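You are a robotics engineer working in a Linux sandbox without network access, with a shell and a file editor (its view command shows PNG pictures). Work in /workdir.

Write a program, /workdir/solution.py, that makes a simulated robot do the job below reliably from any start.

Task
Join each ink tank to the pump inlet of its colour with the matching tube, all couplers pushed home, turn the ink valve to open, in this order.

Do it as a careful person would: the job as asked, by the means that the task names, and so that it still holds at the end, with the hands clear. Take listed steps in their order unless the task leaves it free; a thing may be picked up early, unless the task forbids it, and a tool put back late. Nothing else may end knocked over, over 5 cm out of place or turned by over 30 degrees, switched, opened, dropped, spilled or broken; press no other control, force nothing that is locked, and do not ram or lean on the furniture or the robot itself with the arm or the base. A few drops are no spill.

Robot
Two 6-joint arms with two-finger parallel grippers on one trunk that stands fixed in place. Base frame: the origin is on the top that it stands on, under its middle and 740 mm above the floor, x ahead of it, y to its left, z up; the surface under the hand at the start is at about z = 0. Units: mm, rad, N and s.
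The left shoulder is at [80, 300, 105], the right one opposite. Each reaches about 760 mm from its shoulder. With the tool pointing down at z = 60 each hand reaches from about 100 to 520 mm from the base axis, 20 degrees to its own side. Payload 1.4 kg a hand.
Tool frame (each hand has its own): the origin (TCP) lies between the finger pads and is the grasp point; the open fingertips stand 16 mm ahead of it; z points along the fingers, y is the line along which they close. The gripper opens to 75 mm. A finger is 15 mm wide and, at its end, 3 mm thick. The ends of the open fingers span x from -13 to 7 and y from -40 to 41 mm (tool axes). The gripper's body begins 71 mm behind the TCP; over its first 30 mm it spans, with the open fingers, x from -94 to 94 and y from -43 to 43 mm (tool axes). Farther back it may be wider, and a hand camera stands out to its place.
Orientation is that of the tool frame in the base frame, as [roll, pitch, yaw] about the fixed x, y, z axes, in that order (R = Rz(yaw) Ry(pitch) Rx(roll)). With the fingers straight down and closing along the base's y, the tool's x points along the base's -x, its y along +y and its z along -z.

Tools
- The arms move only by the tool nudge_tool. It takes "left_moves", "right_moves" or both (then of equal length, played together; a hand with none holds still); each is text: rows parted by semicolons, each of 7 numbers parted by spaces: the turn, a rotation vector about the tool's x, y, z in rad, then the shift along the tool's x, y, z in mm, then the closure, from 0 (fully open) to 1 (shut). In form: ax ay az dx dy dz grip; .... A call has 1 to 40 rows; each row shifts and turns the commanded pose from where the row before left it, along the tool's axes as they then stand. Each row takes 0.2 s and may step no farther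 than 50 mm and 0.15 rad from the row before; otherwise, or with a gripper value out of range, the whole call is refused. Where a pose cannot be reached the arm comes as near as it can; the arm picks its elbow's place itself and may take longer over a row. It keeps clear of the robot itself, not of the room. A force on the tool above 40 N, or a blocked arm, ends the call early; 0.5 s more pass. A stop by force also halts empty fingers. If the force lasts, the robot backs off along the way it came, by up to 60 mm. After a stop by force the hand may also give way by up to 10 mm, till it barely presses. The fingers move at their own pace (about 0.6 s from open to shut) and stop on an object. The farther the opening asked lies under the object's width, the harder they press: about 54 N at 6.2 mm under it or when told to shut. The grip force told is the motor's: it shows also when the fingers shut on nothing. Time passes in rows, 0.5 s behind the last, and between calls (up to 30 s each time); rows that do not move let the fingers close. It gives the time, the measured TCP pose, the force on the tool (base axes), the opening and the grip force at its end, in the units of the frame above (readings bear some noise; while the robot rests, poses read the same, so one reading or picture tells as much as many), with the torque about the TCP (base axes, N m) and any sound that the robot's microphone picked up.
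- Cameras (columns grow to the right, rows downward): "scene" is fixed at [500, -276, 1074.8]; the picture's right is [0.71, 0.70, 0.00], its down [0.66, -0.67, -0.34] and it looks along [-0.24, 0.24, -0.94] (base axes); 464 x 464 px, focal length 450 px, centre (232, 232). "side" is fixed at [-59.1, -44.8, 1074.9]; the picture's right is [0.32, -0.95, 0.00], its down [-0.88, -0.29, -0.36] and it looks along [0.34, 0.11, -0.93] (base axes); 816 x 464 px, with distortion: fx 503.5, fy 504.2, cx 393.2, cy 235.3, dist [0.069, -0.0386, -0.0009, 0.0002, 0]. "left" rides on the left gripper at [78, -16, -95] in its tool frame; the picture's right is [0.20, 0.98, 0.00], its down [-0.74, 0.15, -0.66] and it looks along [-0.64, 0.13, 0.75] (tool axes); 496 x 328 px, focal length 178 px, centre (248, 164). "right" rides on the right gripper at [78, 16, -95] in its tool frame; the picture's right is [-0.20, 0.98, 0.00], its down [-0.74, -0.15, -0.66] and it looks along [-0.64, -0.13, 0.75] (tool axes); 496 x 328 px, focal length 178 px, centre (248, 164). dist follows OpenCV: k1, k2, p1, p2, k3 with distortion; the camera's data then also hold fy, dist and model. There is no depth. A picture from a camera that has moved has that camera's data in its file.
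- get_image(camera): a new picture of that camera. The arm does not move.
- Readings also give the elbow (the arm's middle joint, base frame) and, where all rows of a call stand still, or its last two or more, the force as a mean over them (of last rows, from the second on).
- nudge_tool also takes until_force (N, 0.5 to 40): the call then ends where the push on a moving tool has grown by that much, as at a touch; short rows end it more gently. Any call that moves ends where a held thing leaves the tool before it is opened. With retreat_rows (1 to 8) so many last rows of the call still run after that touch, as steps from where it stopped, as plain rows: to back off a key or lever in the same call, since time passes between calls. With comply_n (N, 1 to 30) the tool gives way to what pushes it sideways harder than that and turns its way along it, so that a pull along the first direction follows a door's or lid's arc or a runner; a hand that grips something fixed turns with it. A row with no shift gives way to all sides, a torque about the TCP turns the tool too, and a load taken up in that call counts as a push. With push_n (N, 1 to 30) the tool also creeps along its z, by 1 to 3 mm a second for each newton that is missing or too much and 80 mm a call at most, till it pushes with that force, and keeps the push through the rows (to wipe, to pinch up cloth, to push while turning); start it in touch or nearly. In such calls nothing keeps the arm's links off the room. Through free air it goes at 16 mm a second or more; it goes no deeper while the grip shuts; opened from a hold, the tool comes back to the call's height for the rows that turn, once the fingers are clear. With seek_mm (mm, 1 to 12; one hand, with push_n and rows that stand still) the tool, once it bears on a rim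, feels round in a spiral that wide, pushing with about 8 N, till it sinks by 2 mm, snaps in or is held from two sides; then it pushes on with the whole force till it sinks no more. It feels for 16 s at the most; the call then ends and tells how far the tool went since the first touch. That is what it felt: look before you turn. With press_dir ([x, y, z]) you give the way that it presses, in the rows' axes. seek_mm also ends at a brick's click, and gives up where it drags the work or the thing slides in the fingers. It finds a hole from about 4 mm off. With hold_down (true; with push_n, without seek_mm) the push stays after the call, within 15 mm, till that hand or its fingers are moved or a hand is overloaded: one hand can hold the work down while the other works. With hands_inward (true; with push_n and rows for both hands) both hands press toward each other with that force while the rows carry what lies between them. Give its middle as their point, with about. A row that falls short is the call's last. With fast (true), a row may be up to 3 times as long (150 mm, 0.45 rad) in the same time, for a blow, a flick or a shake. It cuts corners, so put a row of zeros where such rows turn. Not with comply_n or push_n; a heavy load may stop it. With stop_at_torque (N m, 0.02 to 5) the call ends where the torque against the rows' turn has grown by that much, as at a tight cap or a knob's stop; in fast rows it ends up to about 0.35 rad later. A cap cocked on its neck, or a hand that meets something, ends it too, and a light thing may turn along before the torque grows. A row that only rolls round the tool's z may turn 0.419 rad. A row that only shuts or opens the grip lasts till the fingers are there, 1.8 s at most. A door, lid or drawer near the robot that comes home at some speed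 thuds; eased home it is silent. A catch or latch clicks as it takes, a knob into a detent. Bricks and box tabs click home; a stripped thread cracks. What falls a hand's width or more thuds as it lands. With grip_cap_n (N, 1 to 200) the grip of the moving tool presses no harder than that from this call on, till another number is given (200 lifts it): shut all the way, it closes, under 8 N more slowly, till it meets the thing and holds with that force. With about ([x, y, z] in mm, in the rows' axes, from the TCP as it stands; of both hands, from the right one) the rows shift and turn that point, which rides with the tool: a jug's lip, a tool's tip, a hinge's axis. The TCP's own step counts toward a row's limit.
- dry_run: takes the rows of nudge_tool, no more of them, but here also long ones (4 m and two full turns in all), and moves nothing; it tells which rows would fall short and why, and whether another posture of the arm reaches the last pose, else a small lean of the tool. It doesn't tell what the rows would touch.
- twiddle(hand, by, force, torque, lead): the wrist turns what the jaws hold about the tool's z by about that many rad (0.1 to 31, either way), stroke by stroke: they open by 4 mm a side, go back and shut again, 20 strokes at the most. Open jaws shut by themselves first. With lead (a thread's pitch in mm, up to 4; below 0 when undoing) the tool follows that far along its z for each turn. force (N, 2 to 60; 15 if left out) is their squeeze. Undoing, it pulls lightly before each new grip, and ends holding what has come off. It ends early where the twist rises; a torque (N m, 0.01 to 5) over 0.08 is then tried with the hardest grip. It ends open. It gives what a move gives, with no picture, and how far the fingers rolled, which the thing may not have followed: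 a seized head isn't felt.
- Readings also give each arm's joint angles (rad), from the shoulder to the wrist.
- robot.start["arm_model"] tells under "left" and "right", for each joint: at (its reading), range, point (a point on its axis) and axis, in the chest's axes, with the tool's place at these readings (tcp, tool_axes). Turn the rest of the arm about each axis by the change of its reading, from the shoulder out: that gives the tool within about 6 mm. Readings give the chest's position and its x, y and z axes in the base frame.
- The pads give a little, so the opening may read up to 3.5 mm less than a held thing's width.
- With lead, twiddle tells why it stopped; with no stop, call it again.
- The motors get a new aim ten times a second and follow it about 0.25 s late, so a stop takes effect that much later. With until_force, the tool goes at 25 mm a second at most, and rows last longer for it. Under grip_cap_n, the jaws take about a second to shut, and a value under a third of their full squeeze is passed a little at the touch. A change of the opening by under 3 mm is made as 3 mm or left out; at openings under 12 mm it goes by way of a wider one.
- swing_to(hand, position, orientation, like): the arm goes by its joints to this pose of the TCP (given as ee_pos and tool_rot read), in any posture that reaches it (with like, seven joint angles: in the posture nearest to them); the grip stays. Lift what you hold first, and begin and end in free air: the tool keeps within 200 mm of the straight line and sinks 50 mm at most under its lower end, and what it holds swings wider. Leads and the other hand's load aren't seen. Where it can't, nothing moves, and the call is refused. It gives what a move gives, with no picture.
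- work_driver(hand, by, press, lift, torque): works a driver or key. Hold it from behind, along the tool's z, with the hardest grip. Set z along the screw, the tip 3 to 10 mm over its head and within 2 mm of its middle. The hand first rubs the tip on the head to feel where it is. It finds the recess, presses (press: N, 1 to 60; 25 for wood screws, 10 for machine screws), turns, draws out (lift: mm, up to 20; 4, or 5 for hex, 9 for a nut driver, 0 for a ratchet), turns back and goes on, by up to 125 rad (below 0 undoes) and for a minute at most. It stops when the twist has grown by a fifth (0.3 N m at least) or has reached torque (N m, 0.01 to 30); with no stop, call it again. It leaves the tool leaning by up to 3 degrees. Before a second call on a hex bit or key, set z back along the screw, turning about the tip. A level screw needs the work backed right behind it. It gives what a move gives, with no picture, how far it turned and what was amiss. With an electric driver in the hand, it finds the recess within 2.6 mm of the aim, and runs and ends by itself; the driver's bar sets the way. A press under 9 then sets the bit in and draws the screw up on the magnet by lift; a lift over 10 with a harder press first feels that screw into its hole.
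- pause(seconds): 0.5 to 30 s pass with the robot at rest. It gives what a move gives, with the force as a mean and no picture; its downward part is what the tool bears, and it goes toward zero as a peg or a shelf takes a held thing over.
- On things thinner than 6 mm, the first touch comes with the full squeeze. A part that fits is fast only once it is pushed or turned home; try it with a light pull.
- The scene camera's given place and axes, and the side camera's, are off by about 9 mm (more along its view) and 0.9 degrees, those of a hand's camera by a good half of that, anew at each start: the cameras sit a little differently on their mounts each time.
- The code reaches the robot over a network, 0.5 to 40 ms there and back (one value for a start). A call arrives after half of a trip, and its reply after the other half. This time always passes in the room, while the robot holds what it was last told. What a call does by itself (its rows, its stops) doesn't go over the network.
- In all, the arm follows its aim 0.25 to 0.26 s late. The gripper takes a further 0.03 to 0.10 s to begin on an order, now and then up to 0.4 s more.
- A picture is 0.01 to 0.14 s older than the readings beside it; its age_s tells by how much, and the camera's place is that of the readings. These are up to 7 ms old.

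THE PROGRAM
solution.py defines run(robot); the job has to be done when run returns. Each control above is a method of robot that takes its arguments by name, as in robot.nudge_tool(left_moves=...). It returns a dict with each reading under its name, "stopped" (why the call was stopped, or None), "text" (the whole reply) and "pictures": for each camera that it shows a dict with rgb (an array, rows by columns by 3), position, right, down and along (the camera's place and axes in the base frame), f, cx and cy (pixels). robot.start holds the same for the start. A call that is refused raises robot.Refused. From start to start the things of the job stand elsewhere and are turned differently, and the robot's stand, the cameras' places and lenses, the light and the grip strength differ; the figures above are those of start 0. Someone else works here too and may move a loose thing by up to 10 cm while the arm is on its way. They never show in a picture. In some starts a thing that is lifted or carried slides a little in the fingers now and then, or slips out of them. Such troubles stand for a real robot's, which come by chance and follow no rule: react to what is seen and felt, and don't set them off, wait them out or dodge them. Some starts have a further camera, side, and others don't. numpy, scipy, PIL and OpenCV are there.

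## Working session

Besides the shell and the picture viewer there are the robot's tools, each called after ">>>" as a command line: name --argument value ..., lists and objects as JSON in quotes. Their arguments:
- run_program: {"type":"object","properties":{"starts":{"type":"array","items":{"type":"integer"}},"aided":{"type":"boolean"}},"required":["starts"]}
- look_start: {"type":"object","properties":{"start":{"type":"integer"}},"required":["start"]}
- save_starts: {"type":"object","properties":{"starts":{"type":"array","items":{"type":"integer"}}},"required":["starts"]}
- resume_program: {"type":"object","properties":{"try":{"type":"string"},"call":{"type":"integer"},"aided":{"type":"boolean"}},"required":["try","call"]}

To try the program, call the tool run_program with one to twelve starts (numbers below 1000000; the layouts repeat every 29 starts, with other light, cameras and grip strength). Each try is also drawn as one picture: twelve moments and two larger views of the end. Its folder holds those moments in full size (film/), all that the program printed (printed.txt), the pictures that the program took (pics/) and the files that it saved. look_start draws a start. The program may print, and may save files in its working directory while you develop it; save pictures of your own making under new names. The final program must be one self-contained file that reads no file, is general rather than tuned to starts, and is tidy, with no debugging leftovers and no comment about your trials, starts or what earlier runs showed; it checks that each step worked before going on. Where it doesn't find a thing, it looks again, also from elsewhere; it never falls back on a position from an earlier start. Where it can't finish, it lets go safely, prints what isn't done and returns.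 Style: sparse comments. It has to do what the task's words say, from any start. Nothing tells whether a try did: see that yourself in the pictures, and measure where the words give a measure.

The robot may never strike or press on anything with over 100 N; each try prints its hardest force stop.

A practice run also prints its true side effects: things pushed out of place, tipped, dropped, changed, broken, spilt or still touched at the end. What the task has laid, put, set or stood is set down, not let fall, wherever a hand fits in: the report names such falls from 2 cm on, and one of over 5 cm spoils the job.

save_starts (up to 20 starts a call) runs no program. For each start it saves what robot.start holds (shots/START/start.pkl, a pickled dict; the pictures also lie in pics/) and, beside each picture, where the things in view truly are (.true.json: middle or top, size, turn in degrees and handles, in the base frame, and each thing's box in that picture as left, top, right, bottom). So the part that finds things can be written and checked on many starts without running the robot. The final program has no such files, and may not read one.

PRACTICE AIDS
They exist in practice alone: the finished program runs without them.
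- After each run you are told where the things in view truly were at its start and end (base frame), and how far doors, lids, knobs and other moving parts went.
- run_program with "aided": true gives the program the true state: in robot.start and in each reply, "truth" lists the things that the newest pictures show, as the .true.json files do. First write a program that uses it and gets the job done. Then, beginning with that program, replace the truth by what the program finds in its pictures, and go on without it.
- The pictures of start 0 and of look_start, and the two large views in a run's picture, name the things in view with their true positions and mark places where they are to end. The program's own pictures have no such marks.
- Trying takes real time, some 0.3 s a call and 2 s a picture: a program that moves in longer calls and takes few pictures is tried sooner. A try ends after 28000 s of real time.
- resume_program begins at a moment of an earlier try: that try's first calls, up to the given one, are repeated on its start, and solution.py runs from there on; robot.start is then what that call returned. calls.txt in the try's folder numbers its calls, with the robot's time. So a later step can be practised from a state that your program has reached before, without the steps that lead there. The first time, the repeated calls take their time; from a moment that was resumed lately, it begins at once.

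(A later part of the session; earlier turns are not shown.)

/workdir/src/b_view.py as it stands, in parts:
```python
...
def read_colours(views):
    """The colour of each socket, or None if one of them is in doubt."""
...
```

```bash
cd /workdir; ls; ls src runs; cat src/a_geom.py
```

```text
ba.pkl
ba.py
ba2.py
boot.py
boot2.py
boot3.pkl
boot3.py
cs.py
ex1.py
exlib.py
fr.py
kin.py
mont.py
pics
runs
shots
solution.py
src
start0
t1.py
t2.py
tips.py
trk.py
v
runs:
002_start1
004_start0
005_start0
005_start1
005_start10
005_start4
006_start2
007_start3
008_start16
008_start21
008_start25
008_start28
008_start6
008_start8

src:
a_geom.py
b_view.py
c_coupler.py
"""Joins six ink tanks to the pump inlets with their tubes, then opens the ink valve.

Poses are 4x4 matrices in mm. Work is planned in the panel frame: its origin is on
the table under the middle of the pump's face, x goes into the face, y left, z up.
"""
import itertools

import cv2
import numpy as np
from scipy.optimize import least_squares, linear_sum_assignment
from scipy.spatial.transform import Rotation

COLOURS = ("black", "cyan", "magenta", "yellow", "white", "green")
SIDES = {"left": 1, "right": -1}
X, Y, Z = np.eye(3)

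SOCKET_Y = np.array([300, 240, 180, 100, 60, 20, -20, -60, -100, -180, -240, -300.0])
INLETS, OUTLETS = (3, 4, 5, 6, 7, 8), (0, 1, 2, 9, 10, 11)
SOCKET_Z, RING_R = 43.6, 13.5
PUMP_HALF, PUMP_TOP = 128.5, 82.0
RACK_IN, RACK_OUT, RACK_TOP = 146.0, 332.8, 66.0

# A coupler, along its axis from the middle of its body.
BODY_R, BODY_HALF, NOSE_END, TAIL_END, TAIL_R = 7.5, 14.0, 25.0, -22.0, 4.0

FULL_OPENING = 75.0
FINGERTIP = np.array([2.5, 1.65, 16.0])
FINGER = np.array([[3, 0, 17], [3, 3.5, 17], [-4, 0, 16], [6, 7, -4], [4, 26, -42],
                   [2, 29, -68], [2, 0, -68], [-50, 0, -62.0]])
GRIPPER_BODY = np.array(list(itertools.product((-94, 2), (-46, 46), (-66, -101))), float)


class Trouble(Exception):
    pass


def rot(vector):
    return Rotation.from_rotvec(vector).as_matrix()


def rotvec(matrix):
    return Rotation.from_matrix(matrix).as_rotvec()


def unit(v):
    return v / (np.linalg.norm(v, axis=-1, keepdims=True) + 1e-12)


def wrap(angle):
    return (angle + np.pi) % (2 * np.pi) - np.pi


def pose(rotation=np.eye(3), position=(0, 0, 0)):
    t = np.eye(4)
    t[:3, :3], t[:3, 3] = rotation, position
    return t


def inv(t):
    return pose(t[:3, :3].T, -t[:3, :3].T @ t[:3, 3])


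def carry(t, points):
    return np.asarray(points, float) @ t[:3, :3].T + t[:3, 3]


def nudged(t, step):
    return pose(rot(step[3:6]) @ t[:3, :3], t[:3, 3] + step[:3])


def shifted(t, shift):
    return pose(t[:3, :3], t[:3, 3] + shift)


def difference(a, b):
    return np.r_[a[:3, 3] - b[:3, 3], rotvec(a[:3, :3] @ b[:3, :3].T)]


def tool_pose(position, yaw=0.0, lean=0.0):
    """Fingers down, then leant so that they point ahead along the yaw."""
    return pose(rot(Z * yaw) @ rot(-Y * lean) @ np.diag([-1.0, 1, -1]), position)


def heading(yaw, pitch=0.0):
    return np.array([np.cos(yaw) * np.cos(pitch), np.sin(yaw) * np.cos(pitch), np.sin(pitch)])


def socket_at(index):
    return np.array([0, SOCKET_Y[index], SOCKET_Z])


def softened(residual, scale):
    return np.sign(residual) * scale * np.sqrt(np.log1p((residual / scale) ** 2))


class Chain:
    """Kinematics of one arm in the base frame."""

    def __init__(self, model, chest):
        self.used = [i for i, axis in enumerate(model["axis"]) if any(axis)]
        self.zero = np.array(model["at"])[self.used]
        self.low, self.high = np.array(model["range"])[self.used].T
        self.axes = unit(np.array(model["axis"], float)[self.used]) @ chest[:3, :3].T
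        self.points = carry(chest, np.array(model["point"])[self.used])
        axes = Rotation.from_matrix(np.array(model["tool_axes"]).T).as_matrix()
        self.tool = chest @ pose(axes, model["tcp"])

    def links(self, q):
        t, axes, points = np.eye(4), [], []
        for turn, axis, point in zip(rot(self.axes * (q - self.zero)[:, None]), self.axes, self.points):
            axes.append(t[:3, :3] @ axis)
            points.append(t[:3, :3] @ point + t[:3, 3])
            t = t @ pose(turn, point - turn @ point)
        return t @ self.tool, np.array(axes), np.array(points)

    def forward(self, q):
        return self.links(q)[0]

    def jacobian(self, q):
        t, axes, points = self.links(q)
        return np.r_[np.cross(axes, t[:3, 3] - points).T, axes.T]

    def inverse(self, target, q, margin=-0.1):
        """Joint angles near q that reach the target inside the limits, or None."""
        for _ in range(30):
            error = difference(target, self.forward(q))
            if np.abs(error * [1, 1, 1, 200, 200, 200]).max() < 0.01:
                return q if np.all((q > self.low + margin) & (q < self.high - margin)) else None
            step = np.linalg.lstsq(self.jacobian(q), error, rcond=None)[0]
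            q = q + step * min(1, 0.4 / np.abs(step).max())
        return None
```

```bash
cd /workdir; cat src/b_view.py src/c_coupler.py
```

```text
def sample(image, uv):
    flat = np.asarray(uv, np.float32).reshape(-1, 2)
    grid = np.zeros((len(flat) // 1024 + 1, 1024, 2), np.float32)
    grid.reshape(-1, 2)[:len(flat)] = np.clip(flat, -9999, 9999)
    values = cv2.remap(image, grid, None, cv2.INTER_LINEAR, borderMode=cv2.BORDER_REPLICATE)
    return values.reshape(-1, *image.shape[2:])[:len(flat)].reshape(*uv.shape[:-1], *image.shape[2:])


def above(value, limit, width):
    return np.clip(0.5 + (value - limit) / width, 0, 1)


def likeness(tone, kind):
    """How much (0 to 1) tones look like a kind of surface; see View.tone."""
    red, blue, light = np.moveaxis(tone, -1, 0)
    if kind == "cyan":
        return above(-red, 0.2, 0.16) * above(blue, 0.11, 0.08)
    if kind == "magenta":
        return above(red, 0.52, 0.24) * above(blue, 0.17, 0.14)
    if kind == "yellow":
        return above(-blue, 0.3, 0.2) * above(red, 0.05, 0.1) * above(-red, -0.6, 0.2)
    if kind == "green":
        return above(-blue, 0.13, 0.1) * above(-red, 0.03, 0.1)
    if kind == "red":
        return above(red, 0.6, 0.3) * above(-blue, -0.13, 0.12)
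    if kind == "face":
        return (above(-abs(red - 0.1), -0.16, 0.06) * above(-abs(blue - 0.11), -0.1, 0.04)
                * above(-light, 0.2, 0.1))
    neutral = above(-abs(red - 0.22), -0.14, 0.08) * above(-abs(blue), -0.14, 0.08)
    if kind == "black":
        return neutral * above(-light, 0.5, 0.3)
    if kind == "white":
        return neutral * above(light, -0.45, 0.3)
    return neutral


class View:
    """One hand-camera picture, with the camera's pose in the panel frame."""

    def __init__(self, picture, camera, mount, opening):
        self.rgb = picture["rgb"].astype(np.float32)
        self.focal = picture["f"]
        self.centre = np.array([picture["cx"], picture["cy"]]) - 0.5
        self.size = np.array(self.rgb.shape[1::-1])
        self.camera, self.mount, self.opening = camera, mount, opening
        self.hand = self.hand_mask()
        self.table = self.table_colour()
        self.tones = self.tone(cv2.GaussianBlur(self.rgb, (0, 0), 0.6))
        self.maps = {}

    @property
    def tool(self):
        return self.camera @ inv(self.mount)

    def project(self, points, camera=None):
        camera = self.camera if camera is None else camera
        local = (points - camera[:3, 3]) @ camera[:3, :3]
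        return local[..., :2] / np.maximum(local[..., 2:], 1) * self.focal + self.centre

    def rays(self, uv, camera=None):
        camera = self.camera if camera is None else camera
        flat = (np.asarray(uv, float) - self.centre) / self.focal
        return np.concatenate([flat, np.ones_like(flat[..., :1])], -1) @ camera[:3, :3].T

    def inside(self, uv, border=3):
        return np.all((uv > border) & (uv < self.size - 1 - border), -1)

    def clear(self, uv, border=3):
        return self.inside(uv, border) & (sample(self.hand, uv) < 0.5)

    def hand_mask(self):
        mask = np.zeros(self.rgb.shape[:2], np.uint8)
        fingers = [(FINGER + Y * self.opening / 2) * [1, side, 1] for side in (1, -1)]
        for part in fingers + [GRIPPER_BODY]:
            outline = cv2.convexHull(self.project(part, self.mount).round().astype(np.int32))
            cv2.fillConvexPoly(mask, outline, 1)
        return cv2.dilate(mask, np.ones((3, 3))).astype(np.float32)

    def table_colour(self):
        uv = np.stack(np.meshgrid(*(np.arange(2, n, 4) for n in self.size)), -1)
        rays, eye = self.rays(uv), self.camera[:3, 3]
        reach = -eye[2] / np.minimum(rays[..., 2], -1e-3)
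        spot = eye + rays * reach[..., None]
        on_table = (abs(spot[..., 0] + 200) < 185) & (abs(spot[..., 1]) < 480) & self.clear(uv)
        pixels = self.rgb[uv[..., 1], uv[..., 0]]
        return np.median(pixels[on_table] if on_table.sum() > 50 else pixels[:15].reshape(-1, 3), 0)

    def tone(self, rgb):
        """Log red/green, log blue/green and log green, each relative to the table top."""
        r, g, b = np.moveaxis(np.log((rgb + 8) / (self.table + 8)), -1, 0)
        return np.stack([r - g, b - g, g], -1)

    def map(self, kind):
        if kind not in self.maps:
            self.maps[kind] = likeness(self.tones, kind).astype(np.float32)
        return self.maps[kind]

    def edges(self, uv, normals, reach, fits, gap=2.5):
        """Looks along each normal for the sharpest edge whose inner and outer tones fit."""
        w = int(gap * 2)
        steps = np.arange(-reach - gap, reach + gap + 0.01, 0.5)
        line = sample(self.rgb, uv[:, None] + normals[:, None] * steps[:, None])
        tones, n = self.tone(line), len(steps)
        ahead, behind = line[:, w + 2:n - w + 2], line[:, w - 2:n - w - 2]
        visible = np.linalg.norm(np.sqrt(ahead + 8) - np.sqrt(behind + 8), axis=-1) > 0.6
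        slope = np.linalg.norm((ahead / 255) ** 2.2 - (behind / 255) ** 2.2, axis=-1)
        score = slope * visible * fits(tones[:, :-2 * w], tones[:, 2 * w:])
        rows, best = np.arange(len(uv)), np.clip(score.argmax(1), 1, score.shape[1] - 2)
        before, peak, after = (slope[rows, best + k] for k in (-1, 0, 1))
        found = (score[rows, best] > 0) & (peak >= before) & (peak >= after)
        offset = steps[w + best] + 0.25 * (before - after) / np.minimum(before - 2 * peak + after, -1e-9)
        return found, uv + normals * offset[:, None]


def find_mount(views, nominal):
    """Places the camera on the gripper from where the open fingertips show."""
    light = np.sort([(v.rgb.mean(2) / v.table.mean()) ** 2.2 for v in views], 0)[-1].astype(np.float32)
    view, rays = views[0], []
    spread = view.opening + 2 * FINGERTIP[1]
    along, across = np.meshgrid(np.arange(-30, 22, 0.25), np.arange(-22, 22, 0.25), indexing="ij")
    for side in (-1, 1):
        tip = np.array([FINGERTIP[0], side * spread / 2, FINGERTIP[2]])
        uv = view.project(tip, nominal)
        ahead = unit(view.project(tip + Z, nominal) - uv)
        grid = uv + along[..., None] * ahead + across[..., None] * [-ahead[1], ahead[0]]
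        patch = sample(light, grid)
        dark = patch < (np.percentile(patch, 4) + np.percentile(patch[along > 0], 30)) / 2
        labels = cv2.connectedComponents(dark.astype(np.uint8))[1]
        finger = labels == np.bincount(labels[0], dark[0]).argmax()
        end = along[finger].max()
        middle = across[finger & (along > end - 3)].mean()
        rays.append(view.rays(uv + end * ahead + middle * np.array([-ahead[1], ahead[0]]), nominal))
    lengths = np.linalg.lstsq(np.c_[-rays[0], rays[1]], Y * spread, rcond=None)[0]
    tips = np.array(rays) * lengths[:, None]
    place = FINGERTIP * [1, 0, 1] - tips.mean(0)
    misfit = np.linalg.norm(tips[1] - tips[0] - Y * spread)
    if misfit > 2.5 or np.linalg.norm(place - nominal[:3, 3]) > 20:
        return None
    return pose(nominal[:3, :3], place)


def face_outline():
    """Points on the rings and box edges of the face: place, outward normal, ring or -1."""
    angles = np.arange(24) * np.pi / 12
    spokes = np.c_[0 * angles, np.cos(angles), np.sin(angles)]
    parts = [(socket_at(i) + spokes * RING_R, spokes, i) for i in range(len(SOCKET_Y))]
    lines = [((-PUMP_HALF, 0), (PUMP_HALF, 0), -Z, 24), ((-PUMP_HALF, PUMP_TOP), (PUMP_HALF, PUMP_TOP), Z, 24)]
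    for side in (1, -1):
        lines += [((side * RACK_IN, 0), (side * RACK_OUT, 0), -Z, 20),
                  ((side * RACK_OUT, 0), (side * RACK_OUT, RACK_TOP), side * Y, 12),
                  ((side * PUMP_HALF, 0), (side * PUMP_HALF, PUMP_TOP), side * Y, 8)]
    for start, end, normal, count in lines:
        parts.append((np.linspace((0, *start), (0, *end), count + 2)[1:-1], np.tile(normal, (count, 1)), -1))
    return (np.vstack([p[0] for p in parts]), np.vstack([p[1] for p in parts]),
            np.concatenate([np.full(len(p[0]), p[2]) for p in parts]))


FACE_POINTS, FACE_NORMALS, FACE_RING = face_outline()


def ring_edge(inner, outer, colour):
    brighter = inner[..., 2] - outer[..., 2]
    if colour == "white":
        return (likeness(inner, "neutral") > 0.5) & (brighter > 0.3)
    if colour == "black":
        return (abs(inner[..., 0] - 0.17) < 0.2) & (abs(inner[..., 1] - 0.04) < 0.12) & (brighter < -0.2)
    return likeness(inner, colour) > 0.5


def track_face(view, colours, prior, spread, reaches=(6, 4, 2.5, 2)):
    """Fits the camera pose to the face's edges. Returns (pose, information) or None."""
    camera, rings = view.camera, np.array([colours[i] if i >= 0 else "" for i in FACE_RING], object)

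    def fits(inner, outer):
        good = (likeness(inner, "face") > 0.5) & (outer[..., 2] > inner[..., 2] + 0.18) & (rings == "")[:, None]
        for colour in COLOURS:
            rows = (rings == colour) | (rings == "any")
            good[rows] |= ring_edge(inner[rows], outer[rows], colour) & (likeness(outer[rows], "face") > 0.5)
        return good

    for reach in reaches:
        uv = view.project(FACE_POINTS, camera)
        normals = unit(view.project(FACE_POINTS + np.cross(FACE_NORMALS, X), camera) - uv)[:, ::-1] * [1, -1]
        stretch = ((view.project(FACE_POINTS + FACE_NORMALS, camera) - uv) * normals).sum(1)
        normals *= np.sign(stretch)[:, None]
        usable = view.clear(uv, 4) & (abs(stretch) > 0.3) & ((FACE_POINTS - camera[:3, 3]) @ camera[:3, 2] > 20)
        found, seen = view.edges(uv, normals, reach, fits)
        found &= usable
        if found.sum() < 30:
            return None

        def misses(trial):
            return ((view.project(FACE_POINTS[found], trial) - seen[found]) * normals[found]).sum(1)

        def cost(step):
            trial = nudged(camera, step)
            return np.r_[softened(misses(trial), reach / 5) / 0.5, difference(trial, prior) / spread]

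        fit = least_squares(cost, np.zeros(6), x_scale=[1] * 3 + [0.01] * 3, max_nfev=12)
        camera = nudged(camera, fit.x)
    close = abs(misses(camera)) < 0.7
    on_rings = (close & (FACE_RING[found] >= 0)).sum()
    if on_rings < 20 or on_rings < 0.25 * (usable & (FACE_RING >= 0)).sum() or close.mean() < 0.65:
        return None
    return camera, fit.jac[:-6].T @ fit.jac[:-6]


def ring_scores(view, y, z):
    """For a grid on the face: per colour, how well a ring of it fits at each place."""
    grid = np.stack(np.meshgrid(0.0, y, z, indexing="ij"), -1)[0]
    uv = view.project(grid)
    clear = view.clear(uv).astype(np.float32)
    radius = np.hypot(*np.mgrid[-20:21, -20:21])
    band, around = (((radius > a) & (radius < b)).astype(np.float32) for a, b in ((5.5, 11), (16, 19.5)))

    def mean(values, kernel):
        return cv2.filter2D(values * clear, -1, kernel / kernel.sum())

    light = sample(view.tones, uv)[..., 2]
    face = mean(sample(view.map("face"), uv), around)
    brighter = mean(light, band) - mean(light, around)
    scores = []
    for colour in COLOURS:
        if colour in ("black", "white"):
            contrast = above(brighter, 0.4, 0.3) if colour == "white" else above(-brighter, 0.25, 0.2)
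            scores.append(mean(sample(view.map("neutral"), uv), band) * contrast * face)
        else:
            scores.append(mean(sample(view.map(colour), uv), band) * face)
    return np.array(scores)


def find_face(view):
    """Finds the row of sockets from a rough camera pose. Returns a better one or None."""
    y, z = np.arange(-480.0, 480), np.arange(-20.0, 110)
    score = cv2.GaussianBlur(ring_scores(view, y, z).max(0), (0, 0), 1.5)
    peaks = np.argwhere((score == cv2.dilate(score, np.ones((25, 25)))) & (score > 0.4))
    spots = y[peaks[:, 0]] + 1j * z[peaks[:, 1]]
    best, matches = 0, None
    for (a, b), (i, j) in itertools.product(itertools.permutations(spots, 2),
                                            itertools.combinations(range(len(SOCKET_Y)), 2)):
        scale = (a - b) / (SOCKET_Y[i] - SOCKET_Y[j])
        if abs(scale - 1) > 0.25:
            continue
        gaps = abs((a + scale * (SOCKET_Y - SOCKET_Y[i]))[:, None] - spots)
        support = np.clip(1 - (gaps.min(1) / 9) ** 2, 0, 1).sum()
        if support > best:
            best, matches = support, [(k, spots[row.argmin()]) for k, row in enumerate(gaps) if row.min() < 9]
    if best < 6:
        return None
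    sockets = np.array([socket_at(k) for k, _ in matches])
    seen = view.project(np.array([[0, spot.real, spot.imag] for _, spot in matches]))
    start = shifted(view.camera, Y * np.median([SOCKET_Y[k] - spot.real for k, spot in matches]))
    fit = least_squares(lambda s: np.r_[(view.project(sockets, nudged(start, s)) - seen).ravel(),
                                        s / [30, 30, 8, 0.06, 0.04, 0.06]], np.zeros(6), loss="soft_l1")
    return nudged(start, fit.x)


def read_colours(views):
    """The colour of each socket, or None if one of them is in doubt."""
    y, z = np.arange(-330.0, 331), SOCKET_Z + np.arange(-22, 23)
    places = (SOCKET_Y - y[0]).astype(int)
    score = np.max([ring_scores(view, y, z)[:, places, 22] for view in views], 0).T
    colours = [None] * len(SOCKET_Y)
    for group in (INLETS, OUTLETS):
        for row, column in zip(*linear_sum_assignment(-score[list(group)])):
            if score[group[row], column] < 0.3:
                return None
            colours[group[row]] = COLOURS[column]
    return colours


class Coupler:
    """Middle of the body, and the axis from tail to nose."""

    def __init__(self, colour, centre, axis, quality=0.0):
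        self.colour, self.centre, self.axis, self.quality = colour, np.asarray(centre, float), axis, quality

    @property
    def yaw(self):
        return np.arctan2(self.axis[1], self.axis[0])

    def at(self, along):
        return self.centre + np.multiply.outer(along, self.axis)

    def moved(self, t):
        return Coupler(self.colour, carry(t, self.centre), t[:3, :3] @ self.axis, self.quality)

    def nudged(self, step):
        return Coupler(self.colour, self.centre + step[:3], rot(step[3:6]) @ self.axis)

    def outline(self, view, ends, count):
        """Offsets from the centre, and normals in the picture, along the silhouette of a round part."""
        side = unit(np.cross(self.axis, view.camera[:3, 1]))
        angles = np.arange(48) * np.pi / 24
        circle = np.outer(np.cos(angles), side) + np.outer(np.sin(angles), np.cross(side, self.axis))
        rims = np.vstack([along * self.axis + radius * circle for along, radius in ends])
        uv = view.project(self.centre + rims)
        hull = cv2.convexHull(uv.astype(np.float32), clockwise=False, returnPoints=False)[:, 0]
        hull = np.r_[hull, hull[0]]
        runs = np.diff(uv[hull], axis=0)
        marks = np.r_[0, np.cumsum(np.linalg.norm(runs, axis=1))]
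        places = (np.arange(count) + 0.5) * marks[-1] / count
        offsets = np.stack([np.interp(places, marks, rims[hull, k]) for k in range(3)], -1)
        return offsets, unit(runs[np.searchsorted(marks, places) - 1][:, ::-1] * [1, -1]), uv[hull]


BODY = ((-BODY_HALF, BODY_R), (BODY_HALF, BODY_R))
TAIL = ((TAIL_END, TAIL_R - 0.5), (-BODY_HALF, TAIL_R + 0.4))


def lying_score(view, colour, centres, axes):
    """How well a coupler of this colour, at each of these places, explains the picture."""
    sight = unit(centres - view.camera[:3, 3])
    across = unit(np.cross(axes, sight))
    slant = (axes * sight).sum(-1, keepdims=True)
    bulge = np.minimum(4.5 * abs(slant) / np.sqrt(1 - slant ** 2), 25)[..., None]

    def mean(kind, alongs, sides, beyond=0):
        along, side = (np.ravel(g)[:, None] for g in np.meshgrid(alongs, sides))
        along = along + beyond * np.sign(along) * bulge
        uv = view.project(centres[:, None] + along * axes[:, None] + side * across[:, None])
        return (sample(view.map(kind), uv) * view.clear(uv, 0)).reshape(len(centres), len(sides), -1)

    body = mean(colour, (-11, -5, 0, 6, 12), (-5, 0, 5)).mean((1, 2))
    flanks = mean(colour, (-11, -4, 4, 11), (-10.5, 10.5)).mean((1, 2))
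    ends = mean(colour, (-17.5, 17.5), (-6.5, 6.5), 1).mean((1, 2))
    tube = (mean(colour, (-27, -31, -35), (-1.5, 0, 1.5)).max(1) - mean(colour, (29, 33, 37), (0,))[:, 0]).mean(1)
    tail = (mean("white", (-18, -20), (-1.5, 1.5)) - mean("white", (18, 20), (-1.5, 1.5), 0.5)).mean((1, 2))
    return body - 0.7 * flanks - 0.4 * ends + 0.2 * tube + 0.2 * tail


def best_lying(view, colour, centre, yaws, along, across):
    yaw, ahead, aside = (np.ravel(g) for g in np.meshgrid(yaws, along, across))
    axes = np.c_[np.cos(yaw), np.sin(yaw), 0 * yaw]
    centres = centre + ahead[:, None] * axes + aside[:, None] * np.cross(Z, axes)
    score = lying_score(view, colour, centres, axes)
    best = score.argmax()
    return Coupler(colour, centres[best], axes[best], score[best])


def fit_coupler(view, coupler, priors, reaches=(4, 2.5, 2), held=False):
    """Fits the silhouettes of body and tail. The quality is the share of the body's that is seen."""
    colour = coupler.colour

    def body_edge(inner, outer):
        good = likeness(inner, colour) - likeness(outer, colour) > 0.45
        if colour == "black":
            good |= (likeness(inner, colour) > 0.5) & (outer[..., 2] > inner[..., 2] + 0.3)
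        return good

    def tail_edge(inner, outer):
        return (likeness(inner, "neutral") > 0.5) & (likeness(outer, "white") < likeness(inner, "white") - 0.4)

    for reach in reaches:
        offsets, normals, _ = coupler.outline(view, BODY, 64)
        tail_offsets, tail_normals, tail_hull = coupler.outline(view, TAIL, 24)
        uv, tail_uv = view.project(coupler.centre + offsets), view.project(coupler.centre + tail_offsets)
        hull = tail_hull.astype(np.float32)
        usable = np.array([cv2.pointPolygonTest(hull, tuple(map(float, p)), True) < -1 for p in uv])
        usable &= view.inside(uv) if held else view.clear(uv)
        found, seen = view.edges(uv, normals, reach, body_edge, 2)
        found &= usable
        tail_found, tail_seen = view.edges(tail_uv, tail_normals, min(reach, 2.5), tail_edge, 1.5)
        tail_found &= (view.camera[:3, 3] - coupler.centre) @ coupler.axis > 0
        tail_found &= view.inside(tail_uv) if held else view.clear(tail_uv)
        offsets, normals, seen = (np.r_[a[found], b[tail_found]] for a, b in
                                  ((offsets, tail_offsets), (normals, tail_normals), (seen, tail_seen)))
        if len(offsets) < 12:
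            return Coupler(colour, coupler.centre, coupler.axis)

        def misses(step):
            return ((view.project(coupler.centre + step[:3] + offsets @ rot(step[3:]).T) - seen) * normals).sum(1)

        def cost(step):
            return np.r_[softened(misses(step), reach / 4) / 0.6, priors(coupler.nudged(step)),
                         100 * step[3:] @ coupler.axis]

        step = least_squares(cost, np.zeros(6), x_scale=[1] * 3 + [0.03] * 3, max_nfev=12).x
        close = abs(misses(step)) < 0.9
        coupler = coupler.nudged(step)
    coupler.quality = close[:found.sum()].sum() / max(usable.sum(), 40)
    coupler.dbg = (seen, close, found.sum())
    return coupler


def on_table(coupler):
    return [(coupler.centre[2] - BODY_R) / 1.2, coupler.axis[2] / 0.04]


def lying_couplers(view, colour, limits):
    """The couplers of a colour that lie within limits (x0, x1, y0, y1) on the table."""
    x, y = np.arange(limits[0], limits[1], 1.5), np.arange(limits[2], limits[3], 1.5)
    grid = np.stack(np.meshgrid(x, y, BODY_R, indexing="ij"), -1)[:, :, 0]
    uv = view.project(grid)
    eye = view.camera[:3, 3]
    near = (np.linalg.norm(grid - eye, axis=-1) < 380) & ((grid - eye) @ view.camera[:3, 2] > 40)
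    blobs = cv2.GaussianBlur(sample(view.map(colour), uv) * view.clear(uv, 0) * near, (0, 0), 3)
    blobs = blobs - 0.5 * cv2.GaussianBlur(blobs, (0, 0), 10)
    peaks = np.argwhere((blobs == cv2.dilate(blobs, np.ones((9, 9)))) & (blobs > 0.42))
    found = []
    for peak in sorted(map(tuple, peaks), key=lambda p: -blobs[p])[:10]:
        rough = best_lying(view, colour, grid[peak], np.arange(24) * np.pi / 12, np.arange(-9, 10, 3), (-2, 0, 2))
        rough = best_lying(view, colour, rough.centre, rough.yaw + np.arange(-3, 4) * 0.06,
                           np.arange(-2, 3), (-1, 0, 1))
        if rough.quality < 0.6:
            continue
        coupler = fit_coupler(view, rough, on_table, (2.5, 2))
        if coupler.quality > 0.35 and abs(wrap(coupler.yaw - rough.yaw)) < 0.4:
            coupler.rough = rough.quality
            coupler.quality *= rough.quality
            found.append(coupler)
    return distinct(found)


def distinct(couplers):
    kept = []
    for coupler in sorted(couplers, key=lambda c: -c.quality):
        if all(np.linalg.norm((coupler.centre - other.centre)[:2]) > 14 for other in kept):
            kept.append(coupler)
    return kept
```

```bash
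cd /workdir; cat t1.py t2.py exlib.py ex1.py mont.py kin.py
```

```text
import pickle,sys,time
exec(open('src/a_geom.py').read()+open('src/b_view.py').read())
from mont import mont
np.set_printoptions(precision=2,suppress=True,linewidth=200)
def tp(r,h): return pose(Rotation.from_euler('xyz',r[h+'_tool_rot']).as_matrix(),r[h+'_ee_pos'])
def cp(p): return pose(Rotation.from_matrix(np.c_[p['right'],p['down'],p['along']]).as_matrix(),p['position'])
if __name__=='__main__':
 ims=[]
 for s in (0,1,4,10):
  L=pickle.load(open(f'runs/005_start{s}/log.pkl','rb'))
  for h,idx in(('left',range(0,13)),('right',range(13,26))):
    vs=[];o=[]
    for i in idx:
        e=L[i]; p=e['pic']; cam=cp(p); mt=inv(tp(e['read'],h))@cam
        v=View(p,shifted(cam,[-435,0,0]),mt,e['read'][h+'_opening']); pr=v.camera
        c=find_face(v)
        if c is None: o.append('-'); continue
        v.camera=c; r=track_face(v,['any']*12,c,np.array([30,30,10,.06,.05,.06]))
        if r is None: o.append('x'); continue
        v.camera=r[0]; vs.append(v); o.append(str(int((pr-v.camera)[1,3])))
    print(s,h,o,read_colours(vs))
    vs=[View(L[i]['pic'],shifted(cp(L[i]['pic']),[-435,0,0]),mt,22.) for i in idx[3:]]
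    m=find_mount(vs,mt); print(None if m is None else m[:3,3]-mt[:3,3])
    if s in(4,10):
        v=View(L[idx[5]]['pic'],cam,m,22.); im=v.rgb[...,::-1].astype('uint8').copy(); cs,_=cv2.findContours(v.hand.astype('uint8'),0,1); cv2.drawContours(im,cs,-1,(0,0,255)); ims.append(im[100:])
 mont(ims,4,'v/a.png')
from t1 import *
import glob
exec(open('src/c_coupler.py').read())
out=[]
for s in (6,8,16,25,28,21):
  L=pickle.load(open(f'runs/008_start{s}/log.pkl','rb')); st=pickle.load(open(f'runs/008_start{s}/start.pkl','rb'))
  for h in('left','right'):
    es=[e for e in L if e['cam']==h]; vs=[]
    for e in es:
        cam=cp(e['pic']); mt=inv(tp(e['read'],h))@cam
        vs.append(View(e['pic'],shifted(cam,[-435,0,0]),mt,e['read'][h+'_opening']))
    m=find_mount(vs[:6],mt); m2=find_mount(vs[3:6],mt)
    print(s,h,'mount',None if m is None else m[:3,3]-mt[:3,3],None if m2 is None else m2[:3,3]-mt[:3,3])
    vs=[View(e['pic'],shifted(tp(e['read'],h)@m,[-435,0,0]),m,e['read'][h+'_opening']) for e in es]
    o=[];good=[];corr=None
    for v in vs[3:6]:
        pr=v.camera; c=find_face(v)
        if c is None: o.append('-'); continue
        v.camera=c; r=track_face(v,['any']*12,c,np.array([30,30,10,.06,.05,.06]))
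        if r is None: o.append('x'); continue
        v.camera=r[0]; good.append(v); o.append(str((pr-v.camera)[:3,3].round())); corr=(pr,v.camera)
    cols=read_colours(good); print('  ',o,cols and ''.join(c[0] for c in cols))
    pr,cc=corr; tl=pr@inv(m); d=difference(cc@inv(m),tl)
    for e,v in zip(es,vs):
        if e['tag']!='s':
            v.camera=nudged(v.tool,d)@m
            r=track_face(v,cols,v.camera,np.array([8,8,8,.04,.03,.04]),(10,6,4,2.5,2))
            if r is None: print('   lost',e['tag']); continue
            v.camera=r[0]
        else: r=track_face(v,cols,v.camera,np.array([8,8,8,.04,.03,.04]))
        if r: out.append((s,h,e,v,r[1],st['arm_model'][h]))
pickle.dump(out,open('t2.pkl','wb'))
import numpy as np, pickle, time
from scipy.spatial.transform import Rotation as Ro
np.set_printoptions(precision=2,suppress=True,linewidth=200)
def pose(r,h): return Ro.from_euler('xyz',r[h+'_tool_rot']).as_matrix(), np.array(r[h+'_ee_pos'],float)
def ori(yaw,tilt,roll=0):
    return Ro.from_euler('ZXY',[yaw,roll,-tilt],degrees=True).as_matrix()@np.diag([-1.,1,-1])
class Ex:
    def __init__(s,robot):
        s.robot=robot; s.r=robot.start; s.log=[]; s.g={'left':0,'right':0}
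    def rows(s,h,R,p,g,step=35,n=None):
        R0,p0=pose(s.r,h); p=np.array(p,float)
        if R is None: R=R0
        rv=Ro.from_matrix(R0.T@R).as_rotvec()
        n=n or int(max(1,np.ceil(np.linalg.norm(rv)/0.12),np.ceil(np.linalg.norm(p-p0)/step)))
        rows=[]
        for i in range(n):
            Ri=R0@Ro.from_rotvec(rv*i/n).as_matrix()
            d=Ri.T@(p-p0)/n
            rows.append(' '.join(f'{v:.5f}' for v in [*(rv/n),*d,g]))
        return rows
    def call(s,h,rows,**k):
        s.r=s.robot.nudge_tool(**{h+'_moves':';'.join(rows)},**k)
        return s.r
    def go(s,h,R,p,g=None,step=35,n=None,**k):
        if g is not None: s.g[h]=g
        if R is None: R=pose(s.r,h)[0]
        r=s.call(h,s.rows(h,R,p,s.g[h],step,n),**k)
        Rm,pm=pose(r,h)
        s.out(h[0],np.array(p,float),'err',pm-p,'rot',np.degrees(Ro.from_matrix(Rm@R.T).as_rotvec()),'F',r[h+'_wrist_force'],'op',r[h+'_opening'],r['stopped'] or '', 'SHORT' if 'reach' in r['text'] else '',r['t'])
        return r
    def snap(s,c,tag=''):
        r=s.robot.get_image(camera=c)
        s.log.append(dict(cam=c,tag=tag,pic=r['pictures'][c],read={k:v for k,v in s.r.items() if k not in('pictures','text','truth')},truth=r.get('truth')))
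        return r
    def save(s):
        pickle.dump(s.log,open('log.pkl','wb'))
    def out(s,*a):
        with open('out.txt','a') as f: print(*a,file=f)
def run(robot):
    e=Ex(robot)
    things=[t for t in robot.start['truth'] if 'coupler' in t['name']] if isinstance(robot.start['truth'],list) else robot.start['truth']
    pickle.dump(robot.start,open('start.pkl','wb'))
    for h,sg in(('left',1),('right',-1)):
        for tag,(x,y,z,yaw,t) in [('o',(290,330,140,0,0)),('o',(290,180,140,0,0)),('o',(290,30,140,0,0)),('s',(290,60,170,0,30)),('s',(290,200,170,-20,40)),('s',(300,140,110,0,42))]:
            e.go(h,ori(yaw*sg,t),[x,sg*y,z],0); e.snap(h,tag)
        cs=[t for t in things if t['centre'][1]*sg>-60]
        for t in cs[::2]:
            c=np.array(t['centre']); yaw=t['yaw']+90; a=np.radians(yaw)
            if c[0]>385: continue
            e.go(h,ori(yaw,42),c+[-25*np.cos(a),-25*np.sin(a),55],0.6); e.snap(h,'g')
        e.go(h,ori(0,20),[280,sg*330,160],0)
    e.save()
import cv2,sys,numpy as np
def mont(ims,cols,out):
    h=max(i.shape[0] for i in ims); w=max(i.shape[1] for i in ims)
    rows=(len(ims)+cols-1)//cols
    M=np.zeros((rows*h,cols*w,3),np.uint8)
    for k,i in enumerate(ims):
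        M[k//cols*h:k//cols*h+i.shape[0],k%cols*w:k%cols*w+i.shape[1]]=i
    cv2.imwrite(out,M)
from trk import *
import pickle
V=pickle.load(open('ba.pkl','rb'))
def twists(m,q):
    R=np.eye(3);t=np.zeros(3);out=[]
    for at,pt,ax,qq in zip(m['at'],m['point'],m['axis'],q):
        ax=np.array(ax,float)
        if not ax.any(): continue
        a=R@ax/np.linalg.norm(ax); p=R@np.array(pt)+t; out.append((a,p+[0,0,105]))
        D=Ro.from_rotvec(a*(qq-at)).as_matrix(); R=D@R; t=D@(t-p)+p
    return out,R@np.array(m['tool_axes']).T,R@np.array(m['tcp'])+t+[0,0,105]
if __name__=='__main__':
 for s,y0 in ((0,0),(1,-55),(4,-108),(10,52)):
  st=pickle.load(open(f'shots/{s}/start.pkl','rb'))
  for h in('left','right'):
    vs=[v for v in V if v['s']==s and v['e']['cam']==h]
    def F(x,show=False):
        r=[]
        for v in vs:
            rd=v['e']['read']; tw,Rf,pf=twists(st['arm_model'][h],rd[h+'_joint angles'])
            R=v['R0']; c=v['c0']+[436,y0,0]
            c=c+R@x[9:12]; R=R@Ro.from_rotvec(x[12:15]).as_matrix()
            for (a,p),d in list(zip(tw,x[:6]))[::-1]:
                D=Ro.from_rotvec(a*d).as_matrix(); R=D@R; c=D@(c-p)+p
            D=Ro.from_rotvec([0,0,x[8]]).as_matrix(); R=D.T@R; c=D.T@(c-[436+x[6],y0+x[7],0])
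            dr=np.degrees(Ro.from_matrix(v['R']@R.T).as_rotvec()); dp=v['c']-c
            r+=list(dr/[.1,.3,.1])+list(dp/[.5,.5,1])
            if show: print('   ',v['i'],dr,dp,np.array(rd[h+'_wrist_force']),np.round(pf-rd[h+'_ee_pos'],1))
        return np.r_[r,x[:6]/.04,x[6:8]/30,x[8]/.1,x[9:12]/3.5,x[12:]/.007]
    o=least_squares(F,np.zeros(15),loss='soft_l1'); x=o.x
    print(s,h,'dq',np.degrees(x[:6]),'panel',x[6:8],np.degrees(x[8]).round(2),'cam',x[9:12],np.degrees(x[12:]),'cost',round(o.cost/len(vs),1))
    if s in(0,4): F(x,True)
```

View /workdir/start0/pics/000_scene.png

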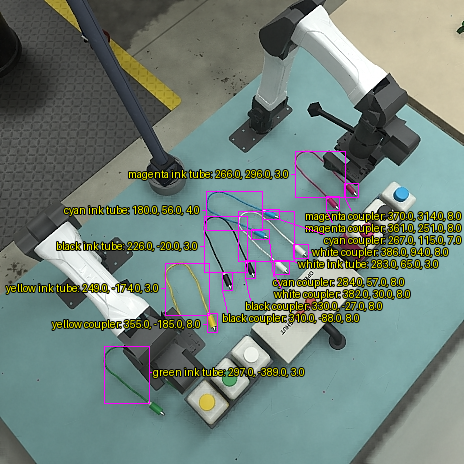

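View /workdir/start0/pics/000_side.png

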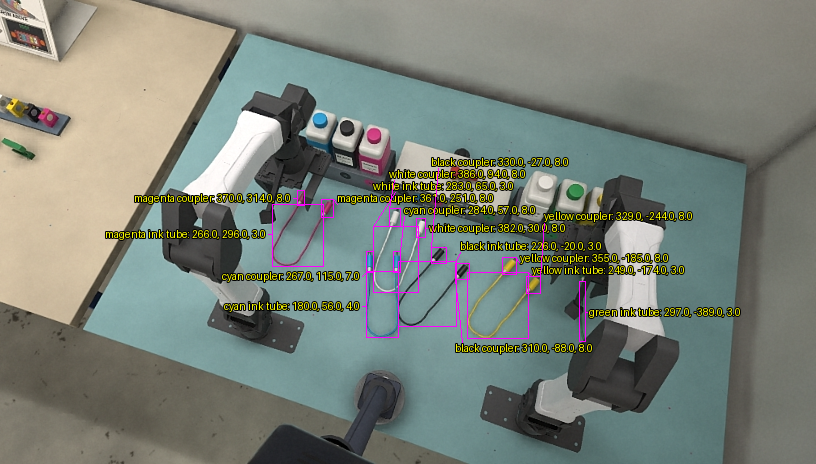

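```bash
cd /workdir; python3 - <<'E'
import re
s=open('t2.py').read()
s=s.replace("    cols=read_colours(good); print('  ',o,cols and ''.join(c[0] for c in cols))","    cols=read_colours(good); print('  ',o,cols and ''.join(c[0] for c in cols)); cols='cyan black magenta black cyan magenta yellow white green white green yellow'.split()")
open('t2.py','w').write(s)
E
time python3 t2.py
```

```text
6 left mount [-0.24  3.12 -0.87] None
   ['[-0. 89.  7.]', '[ 2. 89.  5.]', '[ 0. 88.  9.]'] cbmbcmywgwgy
6 right mount [-7.76 -0.86 -2.28] None
   ['[ 5. 90.  7.]', '[ 3. 91.  5.]', '[ 4. 92.  8.]'] None
8 left mount [ 2.65 -6.29 -6.29] [ 2.76 -6.28 -6.23]
   ['[  9. -98.   3.]', '-', '-'] None
   lost o
8 right mount [-3.37  2.49 -2.59] [-3.31  2.38 -2.64]
   ['[  -1. -102.    6.]', '[   0. -104.    7.]', '[  -0. -101.    8.]'] None
16 left mount [-1.45  3.06 -3.2 ] [-1.38  3.23 -2.5 ]
   ['[  -0. -113.    8.]', '[   0. -112.    5.]', '[  -0. -114.   10.]'] None
16 right mount [-2.83 -1.6   5.77] [-2.91 -1.64  6.03]
   ['[   5. -115.    3.]', '[   3. -111.    1.]', '[   5. -113.    3.]'] cbmbcmywgwgy
25 left mount [-2.76  5.89 -4.19] [-1.96  6.53 -4.88]
   ['[ -3. -67.   7.]', '-', '-'] None
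   lost o
25 right mount [ 5.28  5.56 -0.9 ] [ 5.37  5.43 -0.24]
   ['[  5. -62.   6.]', '[  2. -58.   5.]', '[  4. -59.   6.]'] None
28 left mount [ 3.51  4.6  -2.44] [ 3.59  4.52 -1.7 ]
   ['[ 9. 49.  3.]', '[ 6. 45.  2.]', '[ 8. 47.  5.]'] cbmbcmywgwgy
28 right mount [-3.63 -7.4   4.85] [-3.64 -7.53  5.  ]
   ['[-0. 45.  6.]', '[ 0. 44.  6.]', '[-0. 46.  8.]'] cbmbcmywgwgy
21 left mount [-7.93 -6.3  -0.66] [-7.97 -6.31 -0.78]
   ['[10. -2.  3.]', '-', '[10. -4.  5.]'] None
21 right mount [-1.93 -0.19  0.84] [-2.06 -0.29  1.32]
   ['[-6. -2. 11.]', '[-3. -6.  9.]', '[-5. -2. 13.]'] cbmbcmywgwgy
   lost o
real	0m13.441s
user	0m11.751s
sys	0m1.991s
```

```bash
cd /workdir; cat > t3.py <<'E'
from t1 import *
exec(open('src/c_coupler.py').read())
out=pickle.load(open('t2.pkl','rb'))
print(len(out))
print(out[0][2]['truth'][:3])
st=pickle.load(open('runs/008_start6/start.pkl','rb'))
for t in st['truth']: print(t)
E
sed -i 's/^from t1 import \*/from t1 import *\nimport __main__/' t3.py; python3 t3.py 2>&1 | cut -c1-300
```

```text
102
[{'name': 'magenta ink tube', 'centre': [249.0, 356.0, 3.0], 'corners': [[335.0, 346.0, 7.0], [317.0, 408.0, 7.0], [190.0, 364.0, 2.0], [205.0, 317.0, 2.0]], 'top_z': 7.0}, {'name': 'magenta coupler', 'centre': [338.0, 414.0, 8.0], 'size': [15.0, 15.0, 47.0], 'yaw': -75.0, 'tilt': 90, 'foot_top_z': 
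{'name': 'magenta ink tube', 'centre': [249.0, 356.0, 3.0], 'corners': [[335.0, 346.0, 7.0], [317.0, 408.0, 7.0], [190.0, 364.0, 2.0], [205.0, 317.0, 2.0]], 'top_z': 7.0}
{'name': 'magenta coupler', 'centre': [338.0, 414.0, 8.0], 'size': [15.0, 15.0, 47.0], 'yaw': -75.0, 'tilt': 90, 'foot_top_z': [0.0, 15.0]}
{'name': 'magenta coupler', 'centre': [355.0, 352.0, 8.0], 'size': [15.0, 15.0, 47.0], 'yaw': -75.0, 'tilt': 90, 'foot_top_z': [0.0, 15.0]}
{'name': 'cyan ink tube', 'centre': [264.0, 277.0, 4.0], 'corners': [[351.0, 298.0, 7.0], [210.0, 303.0, 2.0], [204.0, 258.0, 5.0], [334.0, 246.0, 7.0]], 'top_z': 7.0}
{'name': 'cyan coupler', 'centre': [372.0, 297.0, 7.0], 'size': [15.0, 15.0, 47.0], 'yaw': -92.0, 'tilt': 90, 'foot_top_z': [-1.0, 16.0]}
{'name': 'cyan coupler', 'centre': [356.0, 245.0, 7.0], 'size': [15.0, 15.0, 47.0], 'yaw': -91.0, 'tilt': 90, 'foot_top_z': [-1.0, 16.0]}
{'name': 'white ink tube', 'centre': [282.0, 198.0, 3.0], 'corners': [[367.0, 198.0, 7.0], [235.0, 239.0, 2.0], [217.0, 201.0, 2.0], [344.0, 139.0, 7.0]], 'top_z': 7.0}
{'name': 'white coupler', 'centre': [388.0, 190.0, 8.0], 'size': [15.0, 15.0, 47.0], 'yaw': -110.0, 'tilt': 90, 'foot_top_z': [0.0, 15.0]}
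{'name': 'white coupler', 'centre': [364.0, 131.0, 8.0], 'size': [15.0, 15.0, 47.0], 'yaw': -112.0, 'tilt': 90, 'foot_top_z': [0.0, 15.0]}
{'name': 'black ink tube', 'centre': [264.0, 58.0, 3.0], 'corners': [[350.0, 58.0, 7.0], [217.0, 98.0, 2.0], [199.0, 61.0, 2.0], [325.0, -2.0, 7.0]], 'top_z': 7.0}
{'name': 'black coupler', 'centre': [369.0, 50.0, 8.0], 'size': [15.0, 15.0, 47.0], 'yaw': -112.0, 'tilt': 90, 'foot_top_z': [0.0, 15.0]}
{'name': 'black coupler', 'centre': [345.0, -10.0, 8.0], 'size': [15.0, 15.0, 47.0], 'yaw': -112.0, 'tilt': 90, 'foot_top_z': [0.0, 15.0]}
{'name': 'yellow ink tube', 'centre': [213.0, -81.0, 3.0], 'corners': [[297.0, -64.0, 7.0], [158.0, -50.0, 2.0], [151.0, -95.0, 2.0], [286.0, -127.0, 7.0]], 'top_z': 7.0}
{'name': 'yellow coupler', 'centre': [318.0, -68.0, 8.0], 'size': [15.0, 15.0, 47.0], 'yaw': -100.0, 'tilt': 90, 'foot_top_z': [0.0, 15.0]}
{'name': 'yellow coupler', 'centre': [307.0, -130.0, 8.0], 'size': [15.0, 15.0, 47.0], 'yaw': -100.0, 'tilt': 90, 'foot_top_z': [0.0, 15.0]}
{'name': 'green ink tube', 'centre': [262.0, -217.0, 3.0], 'corners': [[347.0, -202.0, 7.0], [209.0, -185.0, 2.0], [198.0, -225.0, 2.0], [334.0, -264.0, 7.0]], 'top_z': 7.0}
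```

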